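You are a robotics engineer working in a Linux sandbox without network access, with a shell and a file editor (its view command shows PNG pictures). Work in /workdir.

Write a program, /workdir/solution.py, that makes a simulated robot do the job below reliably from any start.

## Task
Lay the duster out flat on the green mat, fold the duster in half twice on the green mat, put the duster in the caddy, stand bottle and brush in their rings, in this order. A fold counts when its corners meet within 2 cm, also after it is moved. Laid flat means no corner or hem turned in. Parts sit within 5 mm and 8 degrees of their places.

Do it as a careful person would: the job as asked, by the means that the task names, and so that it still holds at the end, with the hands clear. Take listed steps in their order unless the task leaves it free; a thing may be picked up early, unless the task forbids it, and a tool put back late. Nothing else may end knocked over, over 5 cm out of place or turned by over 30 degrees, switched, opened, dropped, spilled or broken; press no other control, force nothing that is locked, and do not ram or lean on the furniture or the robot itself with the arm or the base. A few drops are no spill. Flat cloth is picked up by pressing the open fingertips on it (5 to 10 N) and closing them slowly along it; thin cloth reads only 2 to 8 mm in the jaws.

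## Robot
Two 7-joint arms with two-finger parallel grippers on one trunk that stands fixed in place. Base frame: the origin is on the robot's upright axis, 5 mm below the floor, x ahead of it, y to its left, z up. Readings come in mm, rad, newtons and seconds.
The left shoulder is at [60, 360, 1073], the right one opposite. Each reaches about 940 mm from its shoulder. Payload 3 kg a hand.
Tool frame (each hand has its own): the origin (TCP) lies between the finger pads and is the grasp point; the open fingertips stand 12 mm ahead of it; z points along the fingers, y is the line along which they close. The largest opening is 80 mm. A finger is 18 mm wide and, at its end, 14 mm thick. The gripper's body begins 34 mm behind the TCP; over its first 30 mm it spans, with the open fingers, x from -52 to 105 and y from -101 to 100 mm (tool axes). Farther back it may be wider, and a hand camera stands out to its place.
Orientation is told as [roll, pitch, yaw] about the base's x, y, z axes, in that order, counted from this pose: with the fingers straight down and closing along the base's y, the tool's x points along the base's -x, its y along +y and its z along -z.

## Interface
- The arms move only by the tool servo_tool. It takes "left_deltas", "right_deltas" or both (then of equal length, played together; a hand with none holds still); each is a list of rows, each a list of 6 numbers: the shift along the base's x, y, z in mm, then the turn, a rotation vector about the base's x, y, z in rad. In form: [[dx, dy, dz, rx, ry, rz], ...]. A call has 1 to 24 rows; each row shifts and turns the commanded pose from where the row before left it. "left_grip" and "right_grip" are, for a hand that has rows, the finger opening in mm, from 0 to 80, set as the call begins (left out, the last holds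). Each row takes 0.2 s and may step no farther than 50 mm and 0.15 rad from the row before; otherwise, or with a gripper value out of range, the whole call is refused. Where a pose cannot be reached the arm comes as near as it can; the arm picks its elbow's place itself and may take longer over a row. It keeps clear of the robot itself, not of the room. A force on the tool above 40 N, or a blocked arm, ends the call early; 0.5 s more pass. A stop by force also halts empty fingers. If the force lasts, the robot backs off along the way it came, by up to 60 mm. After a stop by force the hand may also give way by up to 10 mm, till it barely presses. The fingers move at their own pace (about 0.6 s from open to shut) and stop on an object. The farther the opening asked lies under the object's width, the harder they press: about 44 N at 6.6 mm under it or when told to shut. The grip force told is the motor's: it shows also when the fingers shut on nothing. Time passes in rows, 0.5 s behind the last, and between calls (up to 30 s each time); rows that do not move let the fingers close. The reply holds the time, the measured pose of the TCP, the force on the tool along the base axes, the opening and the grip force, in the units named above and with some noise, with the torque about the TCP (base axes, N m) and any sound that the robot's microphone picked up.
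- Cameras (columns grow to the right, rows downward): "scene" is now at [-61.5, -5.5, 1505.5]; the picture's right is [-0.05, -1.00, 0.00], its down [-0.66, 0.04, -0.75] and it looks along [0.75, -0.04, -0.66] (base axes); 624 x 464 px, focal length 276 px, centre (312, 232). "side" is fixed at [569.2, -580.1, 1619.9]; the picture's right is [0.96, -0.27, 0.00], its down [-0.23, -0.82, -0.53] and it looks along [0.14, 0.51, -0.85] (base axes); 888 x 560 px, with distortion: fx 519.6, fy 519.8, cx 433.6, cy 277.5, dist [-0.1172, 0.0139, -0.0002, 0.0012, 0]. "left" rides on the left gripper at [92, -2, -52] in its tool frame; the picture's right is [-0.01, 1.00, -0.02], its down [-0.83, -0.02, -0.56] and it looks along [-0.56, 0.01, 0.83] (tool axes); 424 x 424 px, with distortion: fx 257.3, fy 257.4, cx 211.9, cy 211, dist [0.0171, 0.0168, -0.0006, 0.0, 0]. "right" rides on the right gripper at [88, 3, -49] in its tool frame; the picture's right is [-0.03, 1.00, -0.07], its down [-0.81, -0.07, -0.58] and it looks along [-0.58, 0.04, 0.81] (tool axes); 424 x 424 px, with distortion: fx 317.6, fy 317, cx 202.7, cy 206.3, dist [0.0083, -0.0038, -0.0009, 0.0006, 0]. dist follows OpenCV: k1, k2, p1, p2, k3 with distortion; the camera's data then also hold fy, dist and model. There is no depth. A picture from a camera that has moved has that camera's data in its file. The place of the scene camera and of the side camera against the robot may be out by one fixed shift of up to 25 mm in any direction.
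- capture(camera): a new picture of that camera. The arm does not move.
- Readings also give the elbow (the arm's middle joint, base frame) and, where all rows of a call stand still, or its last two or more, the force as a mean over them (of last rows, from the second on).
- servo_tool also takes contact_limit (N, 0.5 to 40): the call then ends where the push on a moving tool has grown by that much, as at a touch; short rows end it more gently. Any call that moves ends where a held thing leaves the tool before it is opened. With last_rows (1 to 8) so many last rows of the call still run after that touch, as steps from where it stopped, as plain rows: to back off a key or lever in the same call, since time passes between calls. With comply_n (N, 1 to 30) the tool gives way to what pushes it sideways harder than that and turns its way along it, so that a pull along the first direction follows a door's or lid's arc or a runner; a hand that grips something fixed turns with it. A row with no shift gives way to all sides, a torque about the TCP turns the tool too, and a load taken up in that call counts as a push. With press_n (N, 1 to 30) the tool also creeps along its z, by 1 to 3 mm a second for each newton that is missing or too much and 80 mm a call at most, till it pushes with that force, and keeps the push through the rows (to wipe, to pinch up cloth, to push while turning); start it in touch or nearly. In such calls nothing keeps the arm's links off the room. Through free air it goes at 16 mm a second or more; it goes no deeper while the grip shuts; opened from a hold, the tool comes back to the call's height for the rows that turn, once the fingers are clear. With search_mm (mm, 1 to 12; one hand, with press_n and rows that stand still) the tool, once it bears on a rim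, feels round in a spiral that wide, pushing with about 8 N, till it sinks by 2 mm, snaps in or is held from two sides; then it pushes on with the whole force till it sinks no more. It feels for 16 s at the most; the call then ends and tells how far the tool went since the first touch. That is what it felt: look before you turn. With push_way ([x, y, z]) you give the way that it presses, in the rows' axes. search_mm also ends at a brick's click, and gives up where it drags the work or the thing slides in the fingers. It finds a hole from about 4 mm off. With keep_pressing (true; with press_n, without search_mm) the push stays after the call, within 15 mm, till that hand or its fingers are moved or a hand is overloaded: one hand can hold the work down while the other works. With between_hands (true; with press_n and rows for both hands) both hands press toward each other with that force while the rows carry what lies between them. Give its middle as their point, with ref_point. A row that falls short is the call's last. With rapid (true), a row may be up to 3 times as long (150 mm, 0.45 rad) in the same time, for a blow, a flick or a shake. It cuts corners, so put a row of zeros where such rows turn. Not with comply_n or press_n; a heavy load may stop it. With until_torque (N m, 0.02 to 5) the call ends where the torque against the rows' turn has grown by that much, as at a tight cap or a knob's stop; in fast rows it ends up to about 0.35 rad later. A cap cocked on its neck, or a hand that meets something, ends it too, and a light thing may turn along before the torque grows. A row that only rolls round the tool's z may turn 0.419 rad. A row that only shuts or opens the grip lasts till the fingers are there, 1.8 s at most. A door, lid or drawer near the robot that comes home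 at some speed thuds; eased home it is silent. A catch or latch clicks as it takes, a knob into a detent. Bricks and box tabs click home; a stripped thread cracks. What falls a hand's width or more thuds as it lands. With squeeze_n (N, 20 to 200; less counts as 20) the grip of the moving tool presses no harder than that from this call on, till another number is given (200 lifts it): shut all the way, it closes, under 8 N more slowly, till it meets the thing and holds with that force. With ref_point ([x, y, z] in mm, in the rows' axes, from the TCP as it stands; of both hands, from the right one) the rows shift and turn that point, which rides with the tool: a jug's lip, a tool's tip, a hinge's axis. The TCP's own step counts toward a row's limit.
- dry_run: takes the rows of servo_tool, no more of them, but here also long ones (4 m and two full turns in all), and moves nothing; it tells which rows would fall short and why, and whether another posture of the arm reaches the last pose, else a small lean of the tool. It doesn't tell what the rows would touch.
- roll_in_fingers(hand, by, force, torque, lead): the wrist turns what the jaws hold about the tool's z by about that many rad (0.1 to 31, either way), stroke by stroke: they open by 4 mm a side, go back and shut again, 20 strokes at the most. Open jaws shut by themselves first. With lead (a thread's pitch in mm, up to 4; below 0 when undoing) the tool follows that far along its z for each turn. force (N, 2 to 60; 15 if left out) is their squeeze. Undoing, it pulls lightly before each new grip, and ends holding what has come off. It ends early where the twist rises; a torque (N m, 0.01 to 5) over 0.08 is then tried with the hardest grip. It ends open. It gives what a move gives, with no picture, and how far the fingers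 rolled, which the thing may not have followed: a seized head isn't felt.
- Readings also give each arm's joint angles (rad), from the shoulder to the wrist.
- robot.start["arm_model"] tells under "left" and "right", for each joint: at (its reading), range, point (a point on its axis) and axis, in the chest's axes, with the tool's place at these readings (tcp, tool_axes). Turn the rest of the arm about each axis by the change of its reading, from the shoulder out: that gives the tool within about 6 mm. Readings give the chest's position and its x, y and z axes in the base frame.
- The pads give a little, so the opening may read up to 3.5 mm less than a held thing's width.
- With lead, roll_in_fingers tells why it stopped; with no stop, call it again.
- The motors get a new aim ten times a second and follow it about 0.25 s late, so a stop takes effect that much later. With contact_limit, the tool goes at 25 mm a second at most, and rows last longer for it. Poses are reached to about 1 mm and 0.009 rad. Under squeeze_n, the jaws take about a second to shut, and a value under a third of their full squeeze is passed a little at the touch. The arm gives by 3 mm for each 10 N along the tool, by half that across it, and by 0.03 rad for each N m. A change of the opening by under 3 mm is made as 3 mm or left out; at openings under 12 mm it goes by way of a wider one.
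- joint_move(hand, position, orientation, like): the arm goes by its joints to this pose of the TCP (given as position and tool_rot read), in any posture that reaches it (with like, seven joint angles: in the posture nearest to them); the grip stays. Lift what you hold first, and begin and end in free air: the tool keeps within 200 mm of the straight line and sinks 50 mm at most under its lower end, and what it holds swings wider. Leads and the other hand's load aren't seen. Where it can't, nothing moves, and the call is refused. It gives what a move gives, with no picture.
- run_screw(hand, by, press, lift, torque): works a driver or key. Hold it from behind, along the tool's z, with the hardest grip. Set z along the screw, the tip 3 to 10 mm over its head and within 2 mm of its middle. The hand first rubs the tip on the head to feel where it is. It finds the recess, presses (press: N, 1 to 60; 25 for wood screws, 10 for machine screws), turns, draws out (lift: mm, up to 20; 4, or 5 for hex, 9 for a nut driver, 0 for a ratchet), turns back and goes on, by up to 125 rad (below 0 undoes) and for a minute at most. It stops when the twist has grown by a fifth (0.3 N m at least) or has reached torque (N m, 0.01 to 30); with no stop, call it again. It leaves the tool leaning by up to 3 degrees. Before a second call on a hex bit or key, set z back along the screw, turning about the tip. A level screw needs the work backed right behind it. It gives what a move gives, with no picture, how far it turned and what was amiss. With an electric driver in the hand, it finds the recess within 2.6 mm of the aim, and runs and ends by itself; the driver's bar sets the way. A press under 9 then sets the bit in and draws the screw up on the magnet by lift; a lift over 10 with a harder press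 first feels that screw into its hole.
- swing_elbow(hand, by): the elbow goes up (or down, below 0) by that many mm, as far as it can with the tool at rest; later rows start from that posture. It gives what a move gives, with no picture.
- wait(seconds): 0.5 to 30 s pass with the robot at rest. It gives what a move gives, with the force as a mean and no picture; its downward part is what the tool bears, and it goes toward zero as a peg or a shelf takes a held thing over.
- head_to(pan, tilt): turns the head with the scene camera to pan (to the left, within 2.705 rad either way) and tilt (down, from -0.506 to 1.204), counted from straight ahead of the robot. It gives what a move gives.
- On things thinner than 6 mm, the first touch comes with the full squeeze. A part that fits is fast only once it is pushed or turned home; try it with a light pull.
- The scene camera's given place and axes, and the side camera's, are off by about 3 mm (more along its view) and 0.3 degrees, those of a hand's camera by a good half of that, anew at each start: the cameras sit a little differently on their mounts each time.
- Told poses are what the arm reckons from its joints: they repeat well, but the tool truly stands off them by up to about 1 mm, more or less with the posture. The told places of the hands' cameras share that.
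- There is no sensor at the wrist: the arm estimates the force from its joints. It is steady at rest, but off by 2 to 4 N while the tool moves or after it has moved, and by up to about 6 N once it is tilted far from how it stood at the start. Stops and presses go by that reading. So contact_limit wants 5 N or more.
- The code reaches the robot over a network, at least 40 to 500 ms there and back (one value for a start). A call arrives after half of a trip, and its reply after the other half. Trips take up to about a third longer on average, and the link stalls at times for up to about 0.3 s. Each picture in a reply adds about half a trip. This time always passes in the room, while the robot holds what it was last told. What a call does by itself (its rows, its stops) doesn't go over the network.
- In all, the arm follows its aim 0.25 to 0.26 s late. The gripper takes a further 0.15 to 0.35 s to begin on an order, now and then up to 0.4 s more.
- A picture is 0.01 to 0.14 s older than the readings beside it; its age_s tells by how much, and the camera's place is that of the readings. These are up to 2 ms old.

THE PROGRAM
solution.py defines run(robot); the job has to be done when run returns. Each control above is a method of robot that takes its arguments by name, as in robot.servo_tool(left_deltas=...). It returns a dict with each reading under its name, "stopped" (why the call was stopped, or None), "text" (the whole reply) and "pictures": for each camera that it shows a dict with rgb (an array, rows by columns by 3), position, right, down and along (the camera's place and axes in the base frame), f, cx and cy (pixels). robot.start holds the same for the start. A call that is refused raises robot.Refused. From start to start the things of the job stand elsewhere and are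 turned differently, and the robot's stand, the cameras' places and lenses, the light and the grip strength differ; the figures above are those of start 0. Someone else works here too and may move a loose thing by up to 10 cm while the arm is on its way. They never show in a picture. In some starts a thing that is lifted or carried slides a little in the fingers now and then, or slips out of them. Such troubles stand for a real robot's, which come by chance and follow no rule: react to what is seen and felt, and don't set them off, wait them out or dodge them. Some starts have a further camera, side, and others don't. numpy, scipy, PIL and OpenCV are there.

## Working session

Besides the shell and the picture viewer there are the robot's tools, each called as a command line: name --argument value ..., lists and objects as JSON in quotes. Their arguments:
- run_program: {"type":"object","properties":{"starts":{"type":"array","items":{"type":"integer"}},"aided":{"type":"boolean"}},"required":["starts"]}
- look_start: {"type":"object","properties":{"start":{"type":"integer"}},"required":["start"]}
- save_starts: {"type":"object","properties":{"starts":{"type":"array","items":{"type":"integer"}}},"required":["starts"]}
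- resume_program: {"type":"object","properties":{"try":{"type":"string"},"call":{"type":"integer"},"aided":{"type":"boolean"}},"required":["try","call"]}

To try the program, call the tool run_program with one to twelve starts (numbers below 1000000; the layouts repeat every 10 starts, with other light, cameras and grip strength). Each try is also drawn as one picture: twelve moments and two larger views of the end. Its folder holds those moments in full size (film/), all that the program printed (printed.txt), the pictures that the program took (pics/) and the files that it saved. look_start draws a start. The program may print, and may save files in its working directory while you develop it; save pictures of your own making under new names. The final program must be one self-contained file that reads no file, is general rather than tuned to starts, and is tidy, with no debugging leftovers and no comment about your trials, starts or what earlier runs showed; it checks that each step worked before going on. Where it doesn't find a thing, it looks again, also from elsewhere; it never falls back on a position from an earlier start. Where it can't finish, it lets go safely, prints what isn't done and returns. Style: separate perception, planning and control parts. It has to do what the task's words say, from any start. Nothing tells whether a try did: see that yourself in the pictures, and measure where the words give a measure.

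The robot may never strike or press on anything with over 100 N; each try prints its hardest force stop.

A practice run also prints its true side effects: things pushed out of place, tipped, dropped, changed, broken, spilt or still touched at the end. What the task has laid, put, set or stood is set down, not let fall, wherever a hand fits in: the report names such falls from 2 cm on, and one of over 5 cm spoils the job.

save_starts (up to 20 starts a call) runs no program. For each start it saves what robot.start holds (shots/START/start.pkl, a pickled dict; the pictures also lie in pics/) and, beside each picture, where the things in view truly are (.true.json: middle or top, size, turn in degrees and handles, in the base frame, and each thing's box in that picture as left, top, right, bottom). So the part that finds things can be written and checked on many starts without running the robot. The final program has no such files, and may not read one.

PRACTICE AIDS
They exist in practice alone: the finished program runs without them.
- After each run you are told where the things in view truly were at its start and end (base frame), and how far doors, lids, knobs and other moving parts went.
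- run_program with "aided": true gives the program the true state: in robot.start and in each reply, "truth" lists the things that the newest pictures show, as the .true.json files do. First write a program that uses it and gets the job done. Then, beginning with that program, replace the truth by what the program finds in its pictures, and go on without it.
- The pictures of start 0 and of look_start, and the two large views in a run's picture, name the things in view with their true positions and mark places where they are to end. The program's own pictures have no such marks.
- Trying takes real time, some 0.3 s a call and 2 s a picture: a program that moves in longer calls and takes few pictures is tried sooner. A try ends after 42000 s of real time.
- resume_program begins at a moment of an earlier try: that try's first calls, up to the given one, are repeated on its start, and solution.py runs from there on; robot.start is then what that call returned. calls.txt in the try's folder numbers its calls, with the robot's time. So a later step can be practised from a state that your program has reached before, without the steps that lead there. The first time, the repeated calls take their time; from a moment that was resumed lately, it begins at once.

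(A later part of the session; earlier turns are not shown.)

```bash
cd /workdir && cat src/p3_planning.py
```

```text
# ----------------------------------------------------------------------------------------------------------------
# Planning
# ----------------------------------------------------------------------------------------------------------------

TIP_INSET = 13.0
TUG_REACH = 900.0
SPLAY = 0.2
SCOOP_DIP = 0.72
SCOOP_REACH = 10.4
SCOOP_HEIGHT = 38.0
SCOOP_POSES = 4
PART_LIFT = 65.0
PART_OPENING = 64.0
PART_STANDOFF = 2.0
RING_SIGHT = 75.0
COMPASS = np.arange(16) * np.pi / 8
SKEWS = np.linspace(-0.8, 0.8, 9)

# Paths as (x, z) or (x, z, dip of the jaws), x counted from the table's edge, the far hem or the bay's middle.
FIRST_ARC = ((-292, 52, 0.85), (-258, 98, 1.1), (-195, 132, 1.3), (-128, 118, 1.5), (-62, 58, 1.55), (-21, 28, 1.9))
SECOND_ARC = ((-286, 55, 0.85), (-250, 100, 1.2), (-190, 130, 1.5), (-121, 122, 1.6), (-71, 80, 1.7), (-20, 42, 1.9))
HOIST = ((15, 90, 0.72), (65, 165, 0.8), (110, 215, 0.97), (110, 255, 0.97))
LAY = ((80, 255, 0.97), (80, 200, 0.97), (48, 182, 0.9), (8, 152, 0.9), (-28, 112, 0.9), (-54, 72, 1.05),
       (-70, 43, 1.3))

# How cloth of one, two and four layers is taken: it overhangs the table, the jaws come in at the height under,
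# read at least thickness when shut, follow the path and open to release.
Ply = namedtuple("Ply", "height overhang under thickness path release")
SHEET = Ply(LAYER, 25.0, -4.0, 1.0, FIRST_ARC, 30.0)
STRIP = Ply(2 * LAYER, 35.0, 2.0, 4.0, SECOND_ARC, 40.0)
STACK = Ply(4 * LAYER, 40.0, 10.0, 7.0, LAY, 40.0)

PALM = np.vstack([
    box_points([-22, 0, 22], np.linspace(-101, 101, 11), [-36]),
    box_points([-32, 32], np.linspace(-101, 101, 5), [-70, -95]),
    box_points([-52], [-30, 0, 30], [-50, -90]),
    box_points([75, 106], [-18, 18], [-34, -68]),
    [at(radius * towards(angle), height) for angle in np.arange(12) * np.pi / 6
     for height, radius in ((-110, 46), (-160, 50), (-210, 56), (-280, 56))],
])


def finger_shapes(opening):
    """A cloud of points around each finger, in the tool's frame."""
    pad = opening / 2
    finger = np.vstack([box_points([-12, 12], [pad - 2, pad + 18], [-12, 14]),
                        box_points([-12, 12], [pad + 5, pad + 50], [-45])])
    return [finger, finger * (1, -1, 1)]


def held_at(pose, shape):
    return pose.point + shape @ pose.axes.T


def backed_off(pose):
    """The pose from which the hand's camera looks at what the fingers are to take."""
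    return shifted(pose, pose.axes @ (-10.0, 0.0, -90.0))


def gap(points, box):
    beside = length((np.abs(spin(points[:, :2] - box.centre, -box.yaw)) - box.half).clip(0)) - box.rounding
    return np.maximum(beside, points[:, 2] - box.top).min()


def between(start, goal):
    """Centres on the way from one place to the other, and how far each is turned from the first."""
    count = 4 + int(abs(goal.yaw - start.yaw) / 0.5)
    return np.linspace(start.centre, goal.centre, count), np.linspace(0, goal.yaw - start.yaw, count)


def drawn_along(corners, index, goals):
    """Where the four corners come to lie when one is drawn to each of the goals, as the cloth does not stretch."""
    moved = np.tile(np.roll(corners, -index, axis=0), (len(goals), 1, 1))
    for share in np.linspace(0.25, 1, 4):
        moved[:, 0] = corners[index] + share * (goals - corners[index])
        for lead, follower in ((0, 1), (0, 3), (0, 2), (1, 2), (3, 2)):
            span = moved[:, follower] - moved[:, lead]
            taut = DUSTER_SIDE * (1.0 if (follower - lead) % 2 else np.sqrt(2))
            moved[:, follower] -= span * (1 - taut / np.maximum(length(span), taut))[:, None]
    return np.roll(moved, index, axis=1)


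def disorder(corners, targets):
    """How far sets of four corners are from their targets, and from spanning the whole square."""
    spans, wanted = (length(points[..., None, :] - points[..., None, :, :]) for points in (corners, targets))
    return ((corners - targets) ** 2).sum(axis=(-1, -2)) + ((wanted - spans).clip(0) ** 2).sum(axis=(-1, -2))


def best_plan(lay_out, choices, good_enough=np.inf):
    """The best of the plans that lay_out makes for the choices, or the first that is good enough."""
    plans = []
    for choice in choices:
        with suppress(Setback):
            plans.append(lay_out(choice))
            if plans[-1].score >= good_enough:
                break
    if not plans:
        raise Setback("no hand has a clear way")
    return max(plans, key=lambda plan: plan.score)


class Arm:
    """Kinematics of one arm, for many postures at once. The elbow stays up and the wrist unflipped."""

    SEEDS = np.array([[0.0, 0.4, 0.0, 1.8, twist, 1.1, roll] for twist in (0.0, -1.6, 1.6) for roll in (-2.4, 0.8)])

    def __init__(self, model, chest, frame):
        self.reference = np.array(model["at"], float)
        self.low, self.high = np.array(model["range"], float).T
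        self.low[[2, 3, 5]], self.high[2] = (-1.2, 0.5, 0.0), 1.2
        self.pivots = frame.from_base(np.add(model["point"], chest))
        self.hinges = np.array([unit(axis) for axis in model["axis"]]) @ frame.axes
        self.tool = Pose(frame.from_base(np.add(model["tcp"], chest)),
                         frame.axes.T @ Rotation.from_matrix(np.transpose(model["tool_axes"])).as_matrix())
        self.shoulder, elbow, wrist = self.pivots[[1, 3, 5]]
        self.span = length(elbow - self.shoulder) + length(wrist - elbow)
        self.wrist = (self.tool.point - wrist) @ self.tool.axes

    def bearing(self, point):
        return heading(point[:2] - self.shoulder[:2])

    def leaned(self, point, wanted):
        """The wanted axes for the tool at that point, leaning outward no more than the reach demands."""
        for lean in np.arange(0.0, 1.2, 0.04):
            axes = turn(at(towards(self.bearing(point) - np.pi / 2)), lean) @ wanted
            reach = (point - self.shoulder) @ axes
            if np.hypot(length(reach[:2]) - length(self.wrist[:2]), reach[2] - self.wrist[2]) < self.span - 16:
                break
        return axes

    def forward(self, angles):
        """The tool's poses, and the joints' places and axes."""
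        axes, shift = np.tile(np.eye(3), (len(angles), 1, 1)), np.zeros((len(angles), 3))
        pivots, hinges = [], []
        for pivot, hinge, change in zip(self.pivots, self.hinges, (angles - self.reference).T):
            pivots.append(axes @ pivot + shift)
            hinges.append(axes @ hinge)
            axes = axes @ Rotation.from_rotvec(change[:, None] * hinge).as_matrix()
            shift = pivots[-1] - axes @ pivot
        return Pose(axes @ self.tool.point + shift, axes @ self.tool.axes), np.stack(pivots, 1), np.stack(hinges, 1)

    def solve(self, goal, angles, rounds):
        """Postures for the goal poses, and how far they keep from the joints' limits (below 0: out of reach)."""
        for step in range(rounds):
            tool, pivots, hinges = self.forward(angles)
            twist = Rotation.from_matrix(goal.axes @ tool.axes.transpose(0, 2, 1)).as_rotvec()
            error = np.hstack([(goal.point - tool.point) / 300, twist])
            effect = np.concatenate([np.cross(hinges, tool.point[:, None] - pivots) / 300, hinges], axis=2)
            ease = (self.low + 0.5 - angles).clip(0) - (angles - self.high + 0.5).clip(0)
            ease[:, 2] -= 0.3 * angles[:, 2]
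            ease *= 0.4 * (step < rounds - 4)
            rest = (error - np.einsum("njk,nj->nk", effect, ease))[..., None]
            damped = effect.transpose(0, 2, 1) @ effect + 0.002 * np.eye(6)
            change = ease + (effect @ np.linalg.solve(damped, rest))[..., 0]
            change /= np.maximum(1, 2 * np.abs(change).max(axis=1, keepdims=True))
            angles = (angles + change).clip(self.low, self.high)
        return angles, np.minimum(angles - self.low, self.high - angles).min(axis=1) - 20 * length(error)

    def trace(self, paths):
        """For each of the equally long paths: the least margin along it, and its postures."""
        count = len(self.SEEDS)
        angles, postures, margin = np.tile(self.SEEDS, (len(paths), 1)), [], np.inf
        for poses in zip(*paths):
            goal = Pose(*(np.repeat(part, count, axis=0) for part in zip(*poses)))
            angles, spare = self.solve(goal, angles, 9 if postures else 20)
            postures.append(angles)
            margin = np.minimum(margin, spare)
        best = margin.reshape(-1, count).argmax(axis=1) + count * np.arange(len(paths))
        return margin[best], np.stack(postures, axis=1)[best]

    def limbs(self, postures):
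        """Points along the forearm and the wrist, for each posture."""
        pivots = self.forward(postures)[1]
        return np.concatenate([np.linspace(pivots[:, 3], pivots[:, 5], 8, axis=1), pivots[:, 6:]], axis=1)


class Planner:
    """Lays out the hands' paths within the arms' reach and clear of the table and the things on it."""

    def __init__(self, arms, edge):
        self.arms, self.edge, self.things = arms, edge, {}
        self.table = Box(np.array([edge + 2000, 0]), 0.0, 2000.0, 0.0, 0.0)

    def note_caddy(self, caddy):
        """The caddy is three walls and a block that holds the rings."""
        far, side = CADDY_HALF - 5
        pieces = (((-far, 0), (0, side)), ((0, side), (far, 0)), ((0, -side), (far, 0)), ((far - 38, 0), (38, side)))
        self.things["caddy"] = [Box(caddy.centre + spin(offset, caddy.yaw), caddy.yaw, half, 6.0, CADDY_RIM + 1)
                                for offset, half in pieces]

    def note_part(self, part, centre):
        self.things[part.name] = [Box(centre, 0.0, 0.0, part.radius, part.height - 24),
                                  Box(centre, 0.0, 0.0, part.grip_width / 2, part.height + CADDY_FLOOR)]

    def clearance(self, pose, opening):
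        palm = held_at(pose, PALM)
        hand = np.vstack([palm] + [held_at(pose, finger) for finger in finger_shapes(opening)])
        return min([gap(palm, self.table)] + [gap(hand, box) for thing in self.things.values() for box in thing])

    def rank(self, hand, options, opening):
        """Plans for those of the (cost, poses) options that are in reach and clear, the best first."""
        margins, postures = self.arms[hand].trace([poses for _, poses in options])
        plans = []
        for (cost, poses), margin, angles in zip(options, margins, postures):
            room = min(self.clearance(pose, opening) for pose in poses) if margin > 0.02 else 0
            if room > 1:
                plans.append(Plan(hand, poses, angles, 2 * min(margin, 0.35) + min(room, 15) / 20 - cost))
        if not plans:
            log("no plan", hand, margins.max())  #D
            raise Setback(f"the {hand} hand has no clear way")
        return sorted(plans, key=lambda plan: -plan.score)

    def choose(self, hand, options, opening=WIDE_OPEN):
        return self.rank(hand, options, opening)[0]

    def choose_pair(self, options, opening):
        """The best plans for both hands at once that keep the palms and the forearms apart."""
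        ranked = [[(plan, [held_at(pose, PALM) for pose in plan.poses], self.arms[hand].limbs(plan.postures))
                   for plan in self.rank(hand, options[hand], opening)[:16]] for hand in HANDS]
        pairs = []
        for (left, left_palms, left_limbs), (right, right_palms, right_limbs) in product(*ranked):
            room = min(min(map(distance, left_palms, right_palms)) - 50,
                       min(map(distance, left_limbs, right_limbs)) - 190,
                       min(map(distance, left_limbs, right_palms)) - 130,
                       min(map(distance, left_palms, right_limbs)) - 130)
            if room > 0:
                score = 0.7 * min(left.score, right.score) + 0.3 * max(left.score, right.score)
                pairs.append(Pair([right, left], score - max(0, 40 - room) / 100))
        if not pairs:
            raise Setback("the hands would be in each other's way")
        return max(pairs, key=lambda pair: pair.score)

    def transit(self, hand, angles, goal, posture):
        """Poses that lead from the present angles to the goal and its posture, over whatever stands between."""
        shares = np.linspace(0, 1, 3 + int(np.abs(posture - angles).max() / 0.35))
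        tool = self.arms[hand].forward(angles + shares[:, None] * (posture - angles))[0]
        tool.point[:, 2] = np.maximum(tool.point[:, 2], np.interp(shares, [0, 1], tool.point[[0, -1], 2]))
        poses = []
        for pose in map(Pose, tool.point[1:-1], tool.axes[1:-1]):
            while self.clearance(pose, WIDE_OPEN) < 45 or pose.point[2] < 100:
                pose = raised(pose, 10)
            poses.append(pose)
        return poses + [goal]

    def lookout(self, hand, camera, target, half, slant=(0.0, 0.0)):
        """A pose whose camera takes in half around the target, beside the fingers.

        The slant is the wanted sideways shift of the camera for each mm of its height.
        """
        mount, focal = camera
        bearing = self.arms[hand].bearing(target)
        aim = mount.axes @ unit([0, -35, focal])
        options = []
        for back in np.arange(0.0, 1.0, 0.12):
            away = unit(at(np.asarray(slant) - back * towards(bearing), 1.0))
            for swing in (0.0, -0.4, 0.4, -0.8, 0.8, -1.4, 1.4, -2.0, 2.0):
                axes = upright(bearing + swing)
                axes = turn(np.cross(away, axes @ aim), np.arccos(-away @ axes @ aim)) @ axes
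                eye = target + away * half * focal / 175
                options.append((back + 0.05 * abs(swing), [Pose(eye - axes @ mount.point, axes)]))
        return self.choose(hand, options)

    def watch(self, hand, camera, target, busy):
        """A lookout from the hand's own side that keeps clear of the other hand's plan."""
        aware = self.with_things(hands=[Box(pose.point[:2], 0.0, 110.0, 25.0, 450.0) for pose in busy.poses])
        return best_plan(lambda slant: aware.lookout(hand, camera, at(target), 200, (0.0, SIDE[hand] * slant)),
                         (0.8, 1.1, 1.5), 1.0)

    def with_things(self, **changes):
        planner = Planner(self.arms, self.edge)
        planner.things = {**self.things, **changes}
        return planner

    def rest(self, hand):
        """A pose out of the other hand's way and out of the head camera's sight."""
        arm, other = self.arms[hand], self.arms["left" if hand == "right" else "right"]
        outward = heading(arm.shoulder - other.shoulder) - SIDE[hand] * 1.45
        return self.choose(hand, [(0, [Pose(arm.shoulder + at(340 * towards(outward), 20), upright(outward))])])

    def touching(self, hand, point, yaw, splay):
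        """The pose whose shut fingertips rest on the cloth at that spot, the wrist leaning to the left by splay."""
        axes = self.arms[hand].leaned(at(point, LAYER + FINGERTIP), turn(AHEAD, -splay) @ upright(yaw))
        return Pose(at(point, LAYER + np.abs(axes[2, :2]) @ (9, 14)) - FINGERTIP * axes[:, 2], axes)

    def strokes(self, hand, spots, turns, yaws, splay=0.0):
        """Options that go over the first spot, then to each spot, turned that far from one of the (cost, yaw)."""
        options = []
        for cost, yaw in yaws:
            poses = [self.touching(hand, spot, yaw + angle, splay) for spot, angle in zip(spots, turns)]
            twist = abs(wrap(yaw + np.mean(turns) - self.arms[hand].bearing(spots[0])))
            lean = max(1 + pose.axes[2, 2] for pose in poses)
            options.append((cost + 0.05 * twist + lean, [raised(poses[0], 80)] + poses))
        return options

    def stroke_pair(self, spots, turns):
        """Both hands stroke along their spots with shut fingers, the wrists leaning apart."""
        yaws = [(0.0, yaw) for yaw in COMPASS]
        return self.choose_pair({hand: self.strokes(hand, spots[hand], turns, yaws, SIDE[hand] * SPLAY)
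                                 for hand in HANDS}, 0.0)

    def tug(self, tip, goal, inward, insets):
        """Shut fingers press on the cloth that far within the tip, and draw the tip to the goal, facing that way."""
        yaws = [(0.25 * np.sin(yaw) ** 2, heading(tip.inward) + yaw) for yaw in COMPASS]
        turns = np.linspace(0, wrap(heading(inward) - heading(tip.inward)), 6)

        def lay_out(choice):
            short, inset, hand = choice
            spots = np.linspace(tip.point + inset * tip.inward, goal + inset * inward - (short, 0), 6)
            spots[:, 0] = spots[:, 0].clip(self.edge + 12)
            plan = self.choose(hand, self.strokes(hand, spots, turns, yaws), 0.0)
            return plan._replace(score=plan.score - (1.2 * short + 0.7 * (inset - TIP_INSET)) / 100)

        return best_plan(lay_out, product((0, 15, 30, 45, 60, 80, 100, 130), insets, HANDS[::-1]), 0.0)

    def spread_place(self, lane):
        """Where the duster is drawn flat: as far on the mat as the arms reach along its far hem."""
        for x in np.arange(-14.0, self.edge + DUSTER_SIDE / 2 + 8, -2.0):
            if self.within_tug(np.linspace(*rectangle(Place((x, lane), 0.0), DUSTER_SIDE / 2 + 8)[1:3], 9)).all():
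                break
        return Place(np.array([x, lane]), 0.0)

    def within_tug(self, points):
        return np.min([length(points - arm.shoulder[:2]) for arm in self.arms.values()], axis=0) < TUG_REACH

    def next_tug(self, corners, dents, targets):
        """The tug at a corner, or at a dent in a hem, that does most to spread the duster to the four targets."""
        shifts = box_points(*[np.arange(-120.0, 121.0, 6.0)] * 2, [0])[:, :2]
        choices = [(depth ** 2, tip, tip.point - depth * tip.inward, tip.inward) for tip, depth in dents]
        for index, target in enumerate(targets):
            goals = target + shifts
            goals = goals[(goals[:, 0] > self.edge + 4) & (goals[:, 1] < targets[:, 1].max() + 15)]
            goals = goals[self.within_tug(goals)]
            if len(goals):
                gains = disorder(corners, targets) - disorder(drawn_along(corners, index, goals), targets)
                tip = Tip(corners[index], unit(corners[index - 2] - corners[index]), np.pi / 2)
                choices.append((gains.max(), tip, goals[gains.argmax()], unit(targets[index - 2] - target)))
        for _, tip, goal, inward in sorted(choices, key=lambda choice: -choice[0]):
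            with suppress(Setback):
                plan = self.tug(tip, goal, inward, (20, 34, 48, 62))
                if length(plan.poses[-1].point - plan.poses[1].point) > 6:
                    log("choice", round(_), round(tip.angle, 1))  #D
                    return plan
        raise Setback("no hem of the duster can be drawn any farther")

    def shift_pack(self, start, goal):
        """One wide open hand presses on the middle of the folded cloth and takes it to the goal."""
        centres, turns = between(start, goal)
        yaws = [(0.0, start.yaw), (0.0, start.yaw + np.pi)]
        return best_plan(lambda hand: self.choose(hand, self.strokes(hand, centres, turns, yaws)), HANDS[::-1], 0.9)

    def shift_sheet(self, start, goal):
        """Both hands press on the flat duster, ahead of its middle if they can, and take it to the goal."""
        centres, turns = between(start, goal)

        def lay_out(ahead):
            spots = {hand: [centre + spin((ahead, 100 * SIDE[hand]), start.yaw + angle)
                            for centre, angle in zip(centres, turns)] for hand in HANDS}
            return self.stroke_pair(spots, turns)

        return best_plan(lay_out, (90, 65, 40, 15, -10), 0.5)

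    def haul(self, corners, goals):
        """Both hands draw the single layer by its two near corners."""
        return self.stroke_pair({hand: np.linspace(corner, goal, 4) + (48, -32 * SIDE[hand])
                                 for hand, corner, goal in zip(HANDS, corners, goals)}, np.zeros(4))

    def scoop(self, y, ply, axes):
        """Down before the table's edge, in under the overhanging hem at that y, and up to the grip."""
        return [Pose(np.array([self.edge + SCOOP_REACH + back, y, z]), axes)
                for back, z in ((-65, 110), (-60, ply.under), (0, ply.under), (0, SCOOP_HEIGHT))]

    def folds(self, y, far_hem, ply):
        """Options that scoop up the hem at that y and take it over to that spot of the far hem."""
        options = []
        for lift, steepest, skew, flip in product((0, 9, 18), (1.9, 1.7, 1.5, 1.3), SKEWS, (1, -1)):
            early = lift + 16 * (np.cos(steepest) - np.cos(1.9)) - 15 * max(0.0, skew)
            arc = [*ply.path[:-1], np.add(ply.path[-1], (-early, lift, 0))]
            poses = self.scoop(y, ply, level_jaws(0.0, SCOOP_DIP, skew, flip)) + [
                Pose(at(far_hem + (x, 0), z), level_jaws(0.0, min(dip, steepest), skew, flip)) for x, z, dip in arc]
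            options.append((0.8 * skew ** 2 - 0.8 * steepest + 0.03 * lift, poses))
        return options

    def fold_sheet(self, grips, far):
        """Both hands take the hem at their y over to the far hem, which they first draw to x = far or nearer."""
        def lay_out(x):
            options = {hand: self.folds(y, np.array([x, y]), SHEET) for hand, y in grips.items()}
            plans, score = self.choose_pair(options, SHEET.release)
            return Pair(plans, score - 0.04 * (far - x))

        return best_plan(lay_out, far - np.array([0, 10, 25, 40]), 2.3)

    def stow(self, hand, y, bay):
        """Scoops the stack up by its loose corners, carries it hanging and lays it along a diagonal of the bay."""
        options = []
        for skew, flip, yaw in product(SKEWS, (1, -1), (bay.yaw - np.pi / 4, bay.yaw + np.pi / 4)):
            poses = self.scoop(y, STACK, level_jaws(0.0, SCOOP_DIP, skew, flip))
            poses += [Pose(np.array([self.edge + x, y, z]), level_jaws(0.0, dip, skew, flip)) for x, z, dip in HOIST]
            poses += [Pose(at(bay.centre + x * towards(yaw), z), level_jaws(yaw, dip, skew, flip))
                      for x, z, dip in STACK.path]
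            options.append((1.5 * skew ** 2, poses))
        return self.choose(hand, options, STACK.release)

    def seats(self, hand, part, ring):
        """Plans that hold the part before the ring for a look, take it into the ring and leave it there."""
        options = []
        for lean, swing, roll in product(np.arange(0.35, 1.3, 0.15), np.arange(-10, 11) * 0.15, part.rolls):
            yaw = self.arms[hand].bearing(ring) + swing
            axes = turn(UP, yaw) @ turn(LEFT, -lean) @ upright(np.pi + roll)
            seat = Pose(at(ring, part.grip_height + CADDY_FLOOR) - PART_STANDOFF * axes[:, 2], axes)
            over = raised(seat, PART_LIFT - CADDY_FLOOR)
            options.append((0.5 * abs(lean - 0.5) + 0.2 * abs(swing) + abs(roll),
                            [shifted(over, -RING_SIGHT * at(towards(yaw))), over, seat, backed_off(seat)]))
        return self.rank(hand, options, PART_OPENING)

    def stand(self, hand, part, spot, ring):
        """A look at the part, its grip and its lift, the way over whatever stands between, and then a seat."""
        others = [box for thing in self.things.values() for box in thing]
        options = []
        for seat, swing in product(self.seats(hand, part, ring)[:12], np.arange(-3, 4) * 0.4):
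            before = seat.poses[0]
            change = wrap(self.arms[hand].bearing(spot) + swing - heading(before.axes[:, 2]))
            axes = turn(UP, change) @ before.axes
            grip = Pose(at(spot, part.grip_height) - PART_STANDOFF * axes[:, 2], axes)
            track = np.linspace(at(spot), at(before.point), 16)
            extra = max([0] + [box.top + 20 - PART_LIFT for box in others if gap(track, box) < part.radius + 12])
            lifted, arrived = raised(grip, PART_LIFT + extra), raised(before, extra)
            midway = Pose((lifted.point + arrived.point) / 2, turn(UP, change / 2) @ before.axes)
            options.append((0.2 * abs(swing) + extra / 100 - seat.score,
                            [backed_off(grip), grip, lifted, midway, arrived, *seat.poses]))
        return self.choose(hand, options, PART_OPENING)

    def stand_either(self, part, spot, ring):
        return best_plan(lambda hand: self.with_things(**{part.name: []}).stand(hand, part, spot, ring), HANDS, 2.4)
```

```bash
cd /workdir && cat src/p5_job.py; cat dev/tail.py dev/x1.py dev/x4.py dev/ed.py dev/lib.py dev/build.py
```

```text
# ----------------------------------------------------------------------------------------------------------------
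# The job
# ----------------------------------------------------------------------------------------------------------------

SHEET_INSET = 35.0
STRIP_INSET = 58.0


class Job:
    """The steps of the task, each of which looks, acts and checks."""

    def __init__(self, robot):
        self.rig = Rig(robot, Frame((0.0, 0.0, USUAL_TABLE_HEIGHT), 0.0))
        self.planner = Planner(self.rig.arms(), 0.0)
        self.table = self.caddy = self.duster = None
        self.resting, self.spots = set(), {}

    # Getting about

    def approach(self, plan, grip=WIDE_OPEN, alone=True, stage=0):
        """Takes a hand to that stage of its plan."""
        rig, hand, goal, posture = self.rig, plan.hand, plan.poses[stage], plan.postures[stage]
        for other in HANDS:
            if alone and other != hand:
                self.park(other)
        self.resting.discard(hand)
        way = self.planner.transit(hand, rig.angles(hand), goal, posture)
        if rig.glide({hand: way}, step=49, swing=0.149, grip=grip):
            raise Setback(f"the {hand} hand was held up on its way")
        if not rig.arrived(hand, goal) or np.abs(rig.angles(hand) - posture).max() > 1.2:
            log("posture", hand, rig.angles(hand), posture, rig.pose(hand).point - goal.point, "other arm" in rig.reading["text"])  #D
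            rig.rise([hand], max(0.0, 260 - rig.pose(hand).point[2]))
            rig.take_posture(hand, raised(goal, max(0.0, 260 - goal.point[2])), posture)
            rig.move({hand: [goal]})

    def park(self, hand):
        if hand not in self.resting:
            self.approach(self.planner.rest(hand), alone=False)
            self.resting.add(hand)

    def view(self, hand, target, half, slant=(0.0, 0.0)):
        self.approach(self.planner.lookout(hand, self.rig.camera(hand), at(target), half, slant))
        return self.rig.look(hand)

    # Survey

    def survey(self):
        rig = self.rig
        for hand in HANDS:
            self.park(hand)
        near = spot_patch(rig.look("scene"), "green", (750, 0), np.array([400.0, 900.0]), 0.0, 30000)
        views = [self.view("right", near - (20, 0), 290, (0.0, slant)) for slant in (0.15, -0.25)]
        rig.whites["right"] = views[0].white
        height = mat_height(views, near)
        mat, half = find_mat(views, near, height)
        self.settle(Frame(rig.frame.to_base(at(mat.centre, height)), mat.yaw), -half[0] - 30)
        spot = self.planner.choose("right", self.planner.strokes("right", [np.array([-110.0, 20.0])], [0.0], [(0.0, 0.0)]))
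        self.approach(spot, grip=36)
        rig.press_down({"right": raised(spot.poses[1], -8)}, 20, 5)
        height = rig.pose("right").point[2] - FINGERTIP
        log("touch", height)  #D
        rig.rise(["right"], 90)
        views = [View(view.picture, rig.frame, view.white) for view in views]
        mat, half = find_mat(views, np.zeros(2), height)
        frame = Frame(rig.frame.to_base(at(mat.centre, height)), rig.frame.yaw + mat.yaw)
        edge = np.mean([find_table_edge(View(view.picture, frame, view.white), half) for view in views])
        self.settle(frame, edge)
        self.table = Table(edge, half)
        self.locate_caddy()
        self.duster = spot_patch(rig.look("scene"), "red", (0, -150), np.array([200.0, 330.0]), 15.0, 6000)

    def settle(self, frame, edge):
        self.rig.use_frame(frame)
        self.planner = Planner(self.rig.arms(), edge)

    def locate_caddy(self):
        for hand in HANDS:
            self.park(hand)
        near = spot_patch(self.rig.look("scene"), "yellow", (0, 300), np.array([210.0, 500.0]), 20.0, 20000)
        view = self.view("left", near, 230)
        self.rig.whites["left"] = view.white
        self.caddy = find_caddy(view, near, self.caddy)
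        log("caddy", self.caddy.centre, self.caddy.yaw)  #D
        self.planner.note_caddy(self.caddy)

    def locate_part(self, part):
        """Looks for the part where it was last seen, then all around the caddy."""
        offsets = ((20, 190), (120, 330), (-80, 330), (260, 120), (20, 500), (260, -120))
        known = [self.spots[part]] if part in self.spots else []
        for near in known + [self.caddy.centre + offset for offset in offsets]:
            with suppress(Setback):
                spot = find_part(self.view("left", near, 250), part, near, 220.0, self.caddy)
                if spot is not None:
                    return self.note_part(part, spot)
        raise Setback(f"the {part.name} was not found standing")

    def note_part(self, part, spot):
        self.spots[part] = spot
        self.planner.note_part(part, spot)

    def lane(self):
        """The y along which the duster is folded: on the mat and clear of the caddy."""
        caddy_side = rectangle(self.caddy, CADDY_HALF)[:, 1].min()
        return min(DUSTER_SIDE / 2 + 16 - self.table.mat_half[1], caddy_side - DUSTER_SIDE / 2 - 25)

    # The duster

    def see_duster(self, half, height, slants=((0.0, 0.0),)):
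        views = [self.view("right", self.duster, half, slant) for slant in slants]
        outline = find_duster(views, self.table, self.duster, half + 60.0, height)
        self.duster = middle(outline)
        if caddy_strayed(views[0], self.caddy):
            self.locate_caddy()
        return outline

    def see_quad(self, half, ply, yaw=0.0):
        quad = Quad(self.see_duster(half, ply.height), yaw)
        log("quad", quad.centre, round(quad.yaw, 2), quad.sides.round(), quad.bluntness.round(), round(quad.raggedness), round(area(quad.outline) / DUSTER_SIDE ** 2, 2))  #D
        return quad

    def stroke(self, plans, opening, above, force, step):
        rig = self.rig
        for plan in plans:
            self.approach(plan, grip=opening, alone=plan is plans[0])
        rig.press_down({plan.hand: plan.poses[1] for plan in plans}, above, force)
        paths = {plan.hand: [raised(pose, rig.pose(plan.hand).point[2] - plan.poses[1].point[2])
                             for pose in plan.poses[2:]] for plan in plans}
        rig.glide(paths, step=step, swing=0.1, press_n=force, push_way=[0, 0, -1])
        rig.rise(paths, 80)

    def tug(self, plan):
        log("tug", plan.hand, plan.poses[1].point[:2].round(), plan.poses[-1].point[:2].round(), round(np.arccos(-plan.poses[-1].axes[2, 2]), 1))  #D
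        self.stroke([plan], 0.0, 14, 7, 12)

    def slide_pack(self, start, goal):
        self.stroke([self.planner.shift_pack(start, goal)], WIDE_OPEN, 30, 5, 8)
        self.duster = goal.centre

    def spread(self):
        outline = self.see_duster(170, LAYER, ((0.0, 0.0), (0.0, 0.9)))
        tip = max(find_tips(outline), key=lambda t: t.point[1] - 0.2 * t.point[0] - 30 * t.angle)
        tip = tip._replace(inward=unit(tip.inward + 0.6 * unit(self.duster - tip.point)))
        tip = hook_tip(self, tip)  #D
        self.tug(self.planner.tug(tip, np.array([100.0, self.lane() + DUSTER_SIDE / 2 + 15]), unit((-0.6, -1)), [TIP_INSET]))
        self.duster = np.array([30.0, self.lane() - 30])
        leeway = 2.0
        for _ in range(18):
            quad = self.see_quad(250, SHEET)
            if lies_flat(quad, self.table):
                if (np.abs(quad.corners) - self.table.mat_half).max() < leeway:
                    rec("flat", corners=quad.corners)  #D
                    return quad
                leeway += 5
                with suppress(Setback):
                    pair = self.planner.shift_sheet(quad, Place(np.array([-6.0, self.lane()]), 0.0))
                    log("tug sheet")  #D
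                    self.stroke(pair.plans, 0.0, 10, 6, 8)
                    continue
            corners = four_tips(quad.outline)
            corners = np.where(length(corners - quad.corners)[:, None] < 20, quad.corners, corners)
            targets = rectangle(self.planner.spread_place(self.lane()), DUSTER_SIDE / 2)
            self.tug(self.planner.next_tug(corners, find_dents(quad.outline, corners), targets))
        raise Setback("not aligned")

    def scoop(self, plans, ply):
        """Takes the overhanging hem into the jaws."""
        rig, hands = self.rig, [plan.hand for plan in plans]
        for plan in plans:
            self.approach(plan, alone=plan is plans[0])
        rig.move({plan.hand: plan.poses[1:SCOOP_POSES - 1] for plan in plans}, step=20)
        rig.move({plan.hand: [plan.poses[SCOOP_POSES - 1]] for plan in plans}, step=10)
        rig.pause(hands, 2, grip=0)
        log("scooped", [(rig.opening(hand), rig.pose(hand).point, (rig.pose(hand).axes[1] * 10).round()) for hand in hands])  #D
        peek(self, hands); rec(f"scoop{ply.height / LAYER:.0f}", hands=hands)  #D
        if min(map(rig.opening, hands)) < ply.thickness:
            raise Setback("the jaws missed the hem")

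    def lay_hem(self, plans, shifts, ply, stage):
        """Takes the hem along the rest of its arc, shifted, and lets it go."""
        rig, hands = self.rig, [plan.hand for plan in plans]
        rig.move({plan.hand: [shifted(pose, at(shift)) for pose in plan.poses[stage:]]
                  for plan, shift in zip(plans, shifts)}, step=12)
        log("release", np.round(shifts).tolist(), [(rig.opening(p.hand), rig.pose(p.hand).point - p.poses[-1].point) for p in plans])  #D
        peek(self, hands); rec(f"release{ply.height / LAYER:.0f}", hands=hands)  #D
        rig.pause(hands, 2, grip=ply.release)
        rig.rise(hands, 70, step=12)

    def tauten(self, plans):
        """Draws the held hem taut, and returns the plans with the hands that far apart."""
        rig = self.rig
        rig.glide({hand: [shifted(rig.aims[hand], 14 * SIDE[hand] * LEFT)] for hand in HANDS}, step=1.5, contact_limit=5)
        gain = np.mean([SIDE[plan.hand] * (rig.aims[plan.hand].point - plan.poses[0].point)[1] for plan in plans]) - 2.5
        return [plan._replace(poses=[shifted(pose, gain * SIDE[plan.hand] * LEFT) for pose in plan.poses])
                for plan in plans]

    def fold_once(self, quad):
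        lane = self.lane()
        goals = np.array([(self.table.edge - SHEET.overhang, lane + SIDE[hand] * DUSTER_SIDE / 2) for hand in HANDS])
        self.stroke(self.planner.haul(quad.corners[[0, 3]], goals).plans, 0.0, 10, 6, 12)
        self.duster = np.array([self.table.edge + 60, lane])
        quad = self.see_quad(220, SHEET)
        grips = {hand: goal[1] - SIDE[hand] * SHEET_INSET for hand, goal in zip(HANDS, goals)}
        log("hems", [near_hem(quad.outline, y)[0] - self.table.edge for y in grips.values()])  #D
        plans = self.planner.fold_sheet(grips, DUSTER_SIDE / 2 + 8 - self.table.mat_half[0]).plans
        self.scoop(plans, SHEET)
        plans = self.tauten(plans)
        self.rig.move({plan.hand: plan.poses[SCOOP_POSES:-1] for plan in plans}, step=18)
        misses = []
        for plan in plans:
            expected = np.array([plan.poses[-2].point[0] - SHEET.path[-2][0], lane + SIDE[plan.hand] * DUSTER_SIDE / 2])
            corner = find_corner(self.rig.look(plan.hand), self.table, expected, (1.0, SIDE[plan.hand]), SHEET.height)
            log("corner", plan.hand, expected, corner)  #D
            misses.append(np.zeros(2) if corner is None else corner - expected)
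        rec("miss1", misses=misses, hems=[near_hem(quad.outline, grips[p.hand])[0] - self.table.edge for p in plans])  #D
        aside = np.mean(misses, axis=0)[1] - 6
        self.lay_hem(plans, [(1.3 * miss[0], aside) for miss in misses], SHEET, -1)
        self.duster = np.array([-90.0, lane])
        return self.see_quad(190, STRIP)

    def bring_to_edge(self, quad, angle, ply):
        """Turns the folded cloth to that angle and slides it over the edge. Returns it as it then lies."""
        shape = spin(quad.corners - quad.centre, angle - quad.yaw)
        goal = np.array([self.table.edge - ply.overhang + np.ptp(shape[:, 0]) / 2, self.lane()])
        on_mat, centre = shape[:, 0] > -40, quad.centre
        for _ in range(3):
            self.slide_pack(Place(centre, quad.yaw), Place(goal, angle + 0.05 * (angle - quad.yaw)))
            quad = self.see_quad(shape[:, 0].max() + 55, ply, angle)
            centre = (quad.corners - shape)[on_mat].mean(axis=0)
            log("at edge", centre - goal, round(quad.yaw - angle, 3), quad.corners.round().tolist())  #D
            if abs(centre[0] - goal[0]) < 5 and abs(quad.yaw - angle) < 0.05:
                break
        rec(f"edge{ply.height / LAYER:.0f}", err=centre - goal, yaw=quad.yaw - angle, corners=quad.corners)  #D
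        return quad

    def fold_twice(self, quad):
        rec("fold1", corners=quad.corners)  #D
        quad = self.bring_to_edge(quad, np.pi / 2, STRIP)
        y = quad.corners[1, 1] - STRIP_INSET
        drift = 0.5 * (y - quad.centre[1])
        far = np.array([DUSTER_SIDE / 2 + 7 - self.table.mat_half[0], y + drift])
        plan = self.planner.choose("right", self.planner.folds(y, far, STRIP), STRIP.release)
        expected = far + (0, STRIP_INSET + 3)
        watch = self.planner.watch("left", self.rig.camera("left"), expected, plan)
        self.scoop([plan], STRIP)
        self.rig.move({plan.hand: plan.poses[SCOOP_POSES:-3]}, step=18)
        self.approach(watch, alone=False)
        corner = find_corner(self.rig.look("left"), self.table, expected, (1.0, 1.0), STRIP.height)
        log("far corner", expected, corner); rec("miss2", misses=[np.full(2, np.nan) if corner is None else corner - expected])  #D
        self.lay_hem([plan], [np.zeros(2) if corner is None else (corner - expected) * (1.15, 1.0)], STRIP, -3)
        self.duster = np.array([-90.0, self.lane()])
        return self.see_quad(130, STACK)

    def stow(self, quad):
        rig = self.rig
        rec("fold2", corners=quad.corners)  #D
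        quad = self.bring_to_edge(quad, 0.75 * np.pi, STACK)
        hem = quad.corners[1, 1]
        self.locate_caddy()
        for part in PARTS:
            self.locate_part(part)
        bay = Place(self.caddy.bay, wrap(self.caddy.yaw, np.pi / 2))
        plan = best_plan(lambda hand: self.planner.stow(hand, hem, bay), HANDS)
        hand, over = plan.hand, SCOOP_POSES + len(HOIST)
        log("stow", hand, plan.score, hem, bay)  #D
        self.scoop([plan], STACK)
        rig.move({hand: plan.poses[SCOOP_POSES:over + 1]}, step=20, swing=0.1)
        log("strayed", caddy_strayed(rig.look(hand), self.caddy)); peek(self, [hand])  #D
        rig.move({hand: plan.poses[over + 1:]}, step=11)
        peek(self, [hand]); rec("release4", hands=[hand])  #D
        rig.pause([hand], 3, grip=variant(40, 64))
        rig.rise([hand], 80, step=12)
        self.duster = bay.centre
        view = self.view("left", self.duster, 170)
        quad = Quad(find_duster([view], self.table, self.duster, 170.0, STACK.height + CADDY_FLOOR), bay.yaw)
        log("in bay", spin(quad.centre - bay.centre, -bay.yaw), round(quad.yaw - bay.yaw, 2), quad.sides.round(), true_bay()); rec("bay", off=true_bay(), yaw=quad.yaw - bay.yaw)  #D

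    # Bottle and brush

    def take_part(self, part):
        """Goes to the part, follows it if it is not where it was seen, grips and lifts it."""
        rig = self.rig
        for _ in range(3):
            plan = self.planner.stand_either(part, self.spots[part], self.caddy.rings[PARTS.index(part)].centre)
            log("stand", part.name, plan.hand, round(plan.score, 2), plan.poses[-1].axes[:, 2], plan.poses[-1].axes[2, 1])  #D
            self.approach(plan)
            spot = find_part(rig.look(plan.hand), part, self.spots[part], 40.0)
            log("sighted", self.spots[part], spot, true_part(part))  #D
            if spot is None:
                break
            miss = at(spot - self.spots[part])
            self.note_part(part, spot)
            if length(miss) < 12:
                rig.move({plan.hand: [shifted(pose, miss) for pose in plan.poses[:2]]}, step=15, grip=PART_OPENING)
                rig.pause([plan.hand], 2, grip=0)
                log("gripped", rig.opening(plan.hand))  #D
                if abs(rig.opening(plan.hand) - part.grip_width) > 8:
                    raise Setback(f"the fingers missed the {part.name}")
                rig.move({plan.hand: [shifted(plan.poses[2], miss)]}, step=15)
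                return plan
        raise Setback(f"the {part.name} is not where it was seen")

    def stand_part(self, part):
        rig = self.rig
        self.locate_caddy()
        for other in PARTS[PARTS.index(part):]:
            self.locate_part(other)
        ring = self.caddy.rings[PARTS.index(part)].centre
        plan = self.take_part(part)
        hand = plan.hand
        rig.move({hand: plan.poses[3:-3]}, step=22, swing=0.1)
        seen, clarity = find_ring(Chart(rig.look(hand), ring, 60.0, RING_HEIGHT, cell=0.5), ring)
        log("ring", ring, seen, round(clarity, 2), rig.opening(hand), true_ring(ring), true_part(part) - rig.pose(hand).point)  #D
        over, seat, clear = (shifted(pose, at(seen.centre - ring)) for pose in plan.poses[-3:])
        rig.move({hand: [over]}, step=15)
        rig.glide({hand: [raised(seat, -5)]}, step=4, contact_limit=5)
        log("seated", rig.pose(hand).point - seat.point, rig.opening(hand))  #D
        rig.pause([hand], 2, grip=PART_OPENING)
        rig.move({hand: [clear]}, step=15)
        spot = find_part(rig.look(hand), part, seen.centre, 20.0, floor=CADDY_FLOOR)
        log("stood", None if spot is None else spot - seen.centre, true_part(part)[:2] - true_ring(ring))  #D
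        self.note_part(part, seen.centre)


def run(robot):
    job = Job(robot)
    job.survey()
    job.stow(job.fold_twice(job.fold_once(job.spread())))


# ---- debug tail
import time, pickle, traceback, builtins
np.set_printoptions(precision=1, suppress=True, linewidth=220, legacy="1.25")
_LOG = open("log.txt", "w"); _G = dict(n=0, truth={}, t0=time.time(), t=0, job=None, views=[])
def log(*a): builtins.print(f"[{time.time()-_G['t0']:4.0f}/{_G['t']:5.1f}]", *[round(x, 2) if isinstance(x, float) else x for x in a], file=_LOG, flush=True)
def own():
    d = _G["truth"].get("duster")
    return _G["job"].rig.frame.from_base(np.array(d["own_corners"])) if d else None
def tell(tag):
    C = own()
    if C is None: return
    d = _G["truth"]["duster"]; near = [f"{i}{j}:{length(C[i] - C[j]):.0f}/{length((C[i] - C[j])[:2]):.0f}" for i in range(4) for j in range(i + 1, 4) if length(C[i] - C[j]) < 90]
    if len(near) == 6:
        a = heading(C.mean(0) - _G["job"].rig.frame.from_base(d["centre"])) - np.pi / 4; D = (C - C[1]) @ turn(UP, a)
        near.append("STK " + "".join(str(D[i].round().astype(int).tolist()) for i in (0, 3, 2)).replace(" ", "") + f" {cdist(C, C).max():.0f}/{cdist(C[:, :2], C[:, :2]).max():.0f}")
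    log("  TRUE", tag, C.round().astype(int).tolist(), "open", d["lies_open"], "top", round(d["top_z"] - _G["job"].rig.frame.origin[2]), *near)
def show(charts, borders, tag="v"):
    for chart in charts:
        im = np.uint8((chart.rgb / chart.view.white * 200).clip(0, 255))[..., ::-1].copy(); im[~chart.seen] //= 2
        for b in borders:
            q = np.int32((b - chart.corner) / chart.cell); im[q[::3, 0], q[::3, 1]] = (255, 255, 0)
        im = im[::-1, ::-1].copy(); C = own()
        for i, q in enumerate(C if C is not None else []):
            r, c = np.array(im.shape[:2]) - 1 - np.int32((chart.drawn(q[:2], q[2]) - chart.corner) / chart.cell)
            cv2.circle(im, (int(c), int(r)), 3, (255, 0, 0), 1); cv2.putText(im, str(i), (int(c) + 5, int(r)), 0, 0.5, (255, 0, 0))
        _G["n"] += 1; cv2.imwrite(f"{tag}{_G['n']:02d}.png", im)
    if tag == "v": tell(f"v{_G['n']}")
def true_part(part):
    t = _G["truth"].get({"bottle": "shelf cleaner bottle", "brush": "round shelf brush"}[part.name])
    return _G["job"].rig.frame.from_base(t["centre"]) if t else np.full(3, np.nan)
def true_ring(near):
    t = _G["truth"].get("caddy"); F = _G["job"].rig.frame
    if not t: return np.full(2, np.nan)
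    return min((F.from_base(t["centre"])[:2] + spin(RING_OFFSET * (1, k), np.radians(t["yaw"] + 90) - F.yaw) for k in (1, -1)), key=lambda c: length(c - near))
def true_bay():
    T = _G["truth"]
    return spin(np.subtract(T["duster"]["centre"], T["caddy_top"]["top"])[:2], -np.radians(T["caddy_top"]["yaw"] + 90)) if "caddy_top" in T else None
_REC = {}
def rec(key, **kw):
    rig = _G["job"].rig; d = _G["truth"].get("duster")
    _REC[key] = dict(kw, C=own(), centre=d and rig.frame.from_base(d["centre"]), pose={h: tuple(rig.pose(h)) for h in HANDS}, w={h: rig.opening(h) for h in HANDS}, call=_G.get("calls"), view=len(_G["views"]), edge=_G["job"].table.edge)
def peek(job, hands):
    if PEEK:
        for h in hands: job.rig.look(h)
        tell("peek")
def variant(*v):
    x = v[_G["rng"].integers(len(v))]; log("VARIANT", x); return x
PEEK = False
def hook_tip(job, tip): return tip
class _Spy:
    def __init__(self, robot): self._r = robot; self.start = self._note(robot.start); self.Refused = robot.Refused
    def _note(self, r):
        _G["t"] = r.get("time_s", _G["t"]); tr = r.get("truth") or []
        for t in tr.get("things", tr) if isinstance(tr, dict) else tr: _G["truth"][t["name"] + ("_top" if "top" in t else "")] = t
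        return r
    def __getattr__(self, name):
        def call(**kw):
            r = self._note(getattr(self._r, name)(**kw)); _G["calls"] = _G.get("calls", 0) + 1
            if r.get("stopped") and ("contact_limit" not in kw or "40" in r["stopped"]): log("  STOP", name, r["stopped"][:150])
            return r
        return call
_init, _look, _run = Job.__init__, Rig.look, run
def _spy_init(self, robot): _G["job"] = self; _init(self, robot)
def _spy_look(self, camera):
    v = _look(self, camera); _G["views"].append(dict(camera=camera, picture=v.picture, white=v.white, free=v.free, truth=dict(_G["truth"]), frame=(self.frame.origin, self.frame.yaw), n=_G["n"], t=_G["t"])); return v
Job.__init__, Rig.look = _spy_init, _spy_look
def setup(robot): pass
def run(robot):
    _G["rng"] = np.random.default_rng(int(sum(1000 * p["f"] + p["cx"] for p in robot.start["pictures"].values())))
    setup(robot)
    try: _run(_Spy(robot))
    except Exception: log(traceback.format_exc())
    log("END calls", _G.get("calls")); pickle.dump(_REC, open("rec.pkl", "wb")); pickle.dump(dict(views=_G["views"], table=_G["job"].table and tuple(_G["job"].table)), open("views.pkl", "wb"))
PEEK = False
def peek(job, hands): tell("peek")
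def hook_tip(job, tip):
    C = own(); log("tip error", tip.point - C[2, :2], tip.inward, tip.angle)
    return tip
def _run(robot):
    job = Job(robot); job.survey()
    for part in PARTS:
        for k in range(3):
            try:
                job.stand_part(part); break
            except Setback as e:
                log("SETBACK", e); hands = [h for h in HANDS if h not in job.resting]
                job.rig.pause(hands, 4, grip=80); job.rig.rise(hands, 80); job.rig.look(hands[0])
                t = _G["truth"][{"bottle": "shelf cleaner bottle", "brush": "round shelf brush"}[part.name]]; log("after", true_part(part), t["tilt"])
import re
def sub(f,a,b,n=1):
    p='/workdir/'+({'1':'src/p1_geometry.py','2':'src/p2_perception.py','3':'src/p3_planning.py','4':'src/p4_control.py','5':'src/p5_job.py'}.get(str(f),f))
    s=open(p).read(); assert s.count(a)>=1 and (n==0 or s.count(a)==n),(s.count(a),a); open(p,'w').write(s.replace(a,b))
def put(f,name,text,after=None):
    """replace def `name` (or insert after def `after`)"""
    p='/workdir/'+{'1':'src/p1_geometry.py','2':'src/p2_perception.py','3':'src/p3_planning.py','4':'src/p4_control.py','5':'src/p5_job.py'}[str(f)]
    L=open(p).read().rstrip().split('\n'); key=after or name
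    hits=[i for i,l in enumerate(L) if re.match(rf'\s{{0,4}}(def|class) {key}\b',l)]; assert len(hits)==1,(key,hits)
    i=hits[0]; ind=len(L[i])-len(L[i].lstrip()); j=i+1
    while j<len(L) and (not L[j].strip() or len(L[j])-len(L[j].lstrip())>ind): j+=1
    k=j
    while not L[k-1].strip(): k-=1
    new=text.strip('\n').split('\n')
    if after: L[k:k]=['']*(1 if ind else 2)+new
    elif text.strip(): L[i:k]=new
    else: L[i:j]=[] if j==len(L) or len(L[j])-len(L[j].lstrip())==ind else ['']
    open(p,'w').write('\n'.join(L).rstrip()+'\n')
import os,sys,glob,pickle,time,builtins; os.chdir('/workdir/tmp')
exec("".join(open(f).read()+"\n" for f in sorted(glob.glob('/workdir/src/p*.py'))))
np.set_printoptions(precision=2,suppress=True,linewidth=220,legacy='1.25')
def log(*a):
    if '-v' in sys.argv: print('   ',*a)
def show(*a): pass
def load(run):
    D=pickle.load(open(glob.glob(f'/workdir/runs/{run}/views.pkl')[0],'rb')); out=[]
    for v in D['views']:
        F=Frame(*v['frame']); w=View(v['picture'],F,v['white']); w.free=v['free']; w.info=v; w.frame=F; out.append(w)
    return out, D['table'] and Table(*D['table'])
import json
def world(s):
    S=pickle.load(open(f'/workdir/shots/{s}/start.pkl','rb')); T={}
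    for f in glob.glob(f'/workdir/shots/{s}/pics/*.true.json'):
        t=json.load(open(f))
        for x in (t.get('things',t) if isinstance(t,dict) else t): T[x['name']+('_top' if 'top' in x else '')]=x
    m=T['green mat_top']; F=Frame(m['top'],np.radians(m['yaw']+90))
    P=Planner({h:Arm(S['arm_model'][h],S['chest position'],F) for h in HANDS},-210.)
    c=F.from_base(T['caddy']['centre'])[:2]; y=np.radians(T['caddy']['yaw']+90)-F.yaw
    C=Caddy(c,y,c-BAY_OFFSET*towards(y),[Ring(c+spin(RING_OFFSET*(1,k),y),r) for k,r in((1,30),(-1,26))]); P.note_caddy(C)
    parts={p:F.from_base(T[n]['centre'])[:2] for p,n in((BOTTLE,'shelf cleaner bottle'),(BRUSH,'round shelf brush'))}
    for p in parts: P.note_part(p,parts[p])
    return P,C,parts,F
def jaws(plan):
    z=plan.poses[0].axes[:,2]; e=plan.poses[-1].axes[:,2]
    return f"{plan.hand[0]} sk{np.arcsin(z[1]):+.1f} cam{'L' if plan.poses[0].axes[1,0]>0 else 'R'} dip{np.arctan2(-e[2],e[0]):.1f}"
import sys,glob,re
src="".join(open(f).read().rstrip()+"\n\n\n" for f in sorted(glob.glob('/workdir/src/p*.py'))).rstrip()+"\n"
if sys.argv[1:]==['final']:
    src="".join(l for l in src.splitlines(True) if not l.rstrip().endswith('#D'))
else:
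    src+=open('/workdir/dev/tail.py').read()+"".join(open(f).read() for f in sys.argv[1:])
compile(src,'solution.py','exec'); open('/workdir/solution.py','w').write(src); print(len(src.splitlines()),'lines')

import ast,builtins,symtable
G={}; import os; os.chdir('/workdir/tmp'); exec(compile(src,'solution.py','exec'),G)
def walk(t):
    for y in t.get_symbols():
        if t.get_name()!='top' and y.is_global() and y.is_referenced() and y.get_name() not in G and not hasattr(builtins,y.get_name()): print('UNDEFINED',t.get_name(),y.get_name())
    for c in t.get_children(): walk(c)
walk(symtable.symtable(src,'s','exec'))
tree=ast.parse(src); attrs={}
for c in [n for n in tree.body if isinstance(n,ast.ClassDef)]:
    attrs[c.name]=set(dir(G[c.name]))|{n.attr for n in ast.walk(c) if isinstance(n,ast.Attribute) and isinstance(n.ctx,ast.Store)}
for c in tree.body:
    for n in ast.walk(c):
        if isinstance(n,ast.Attribute):
            o=ast.unparse(n.value).split('.')[-1]; k={'rig':'Rig','planner':'Planner','job':'Job','chart':'Chart','quad':'Quad','self':getattr(c,'name',None)}.get(o)
            if k in attrs and n.attr not in attrs[k] and k!='_Spy': print('NO ATTR',n.lineno,ast.unparse(n))
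```

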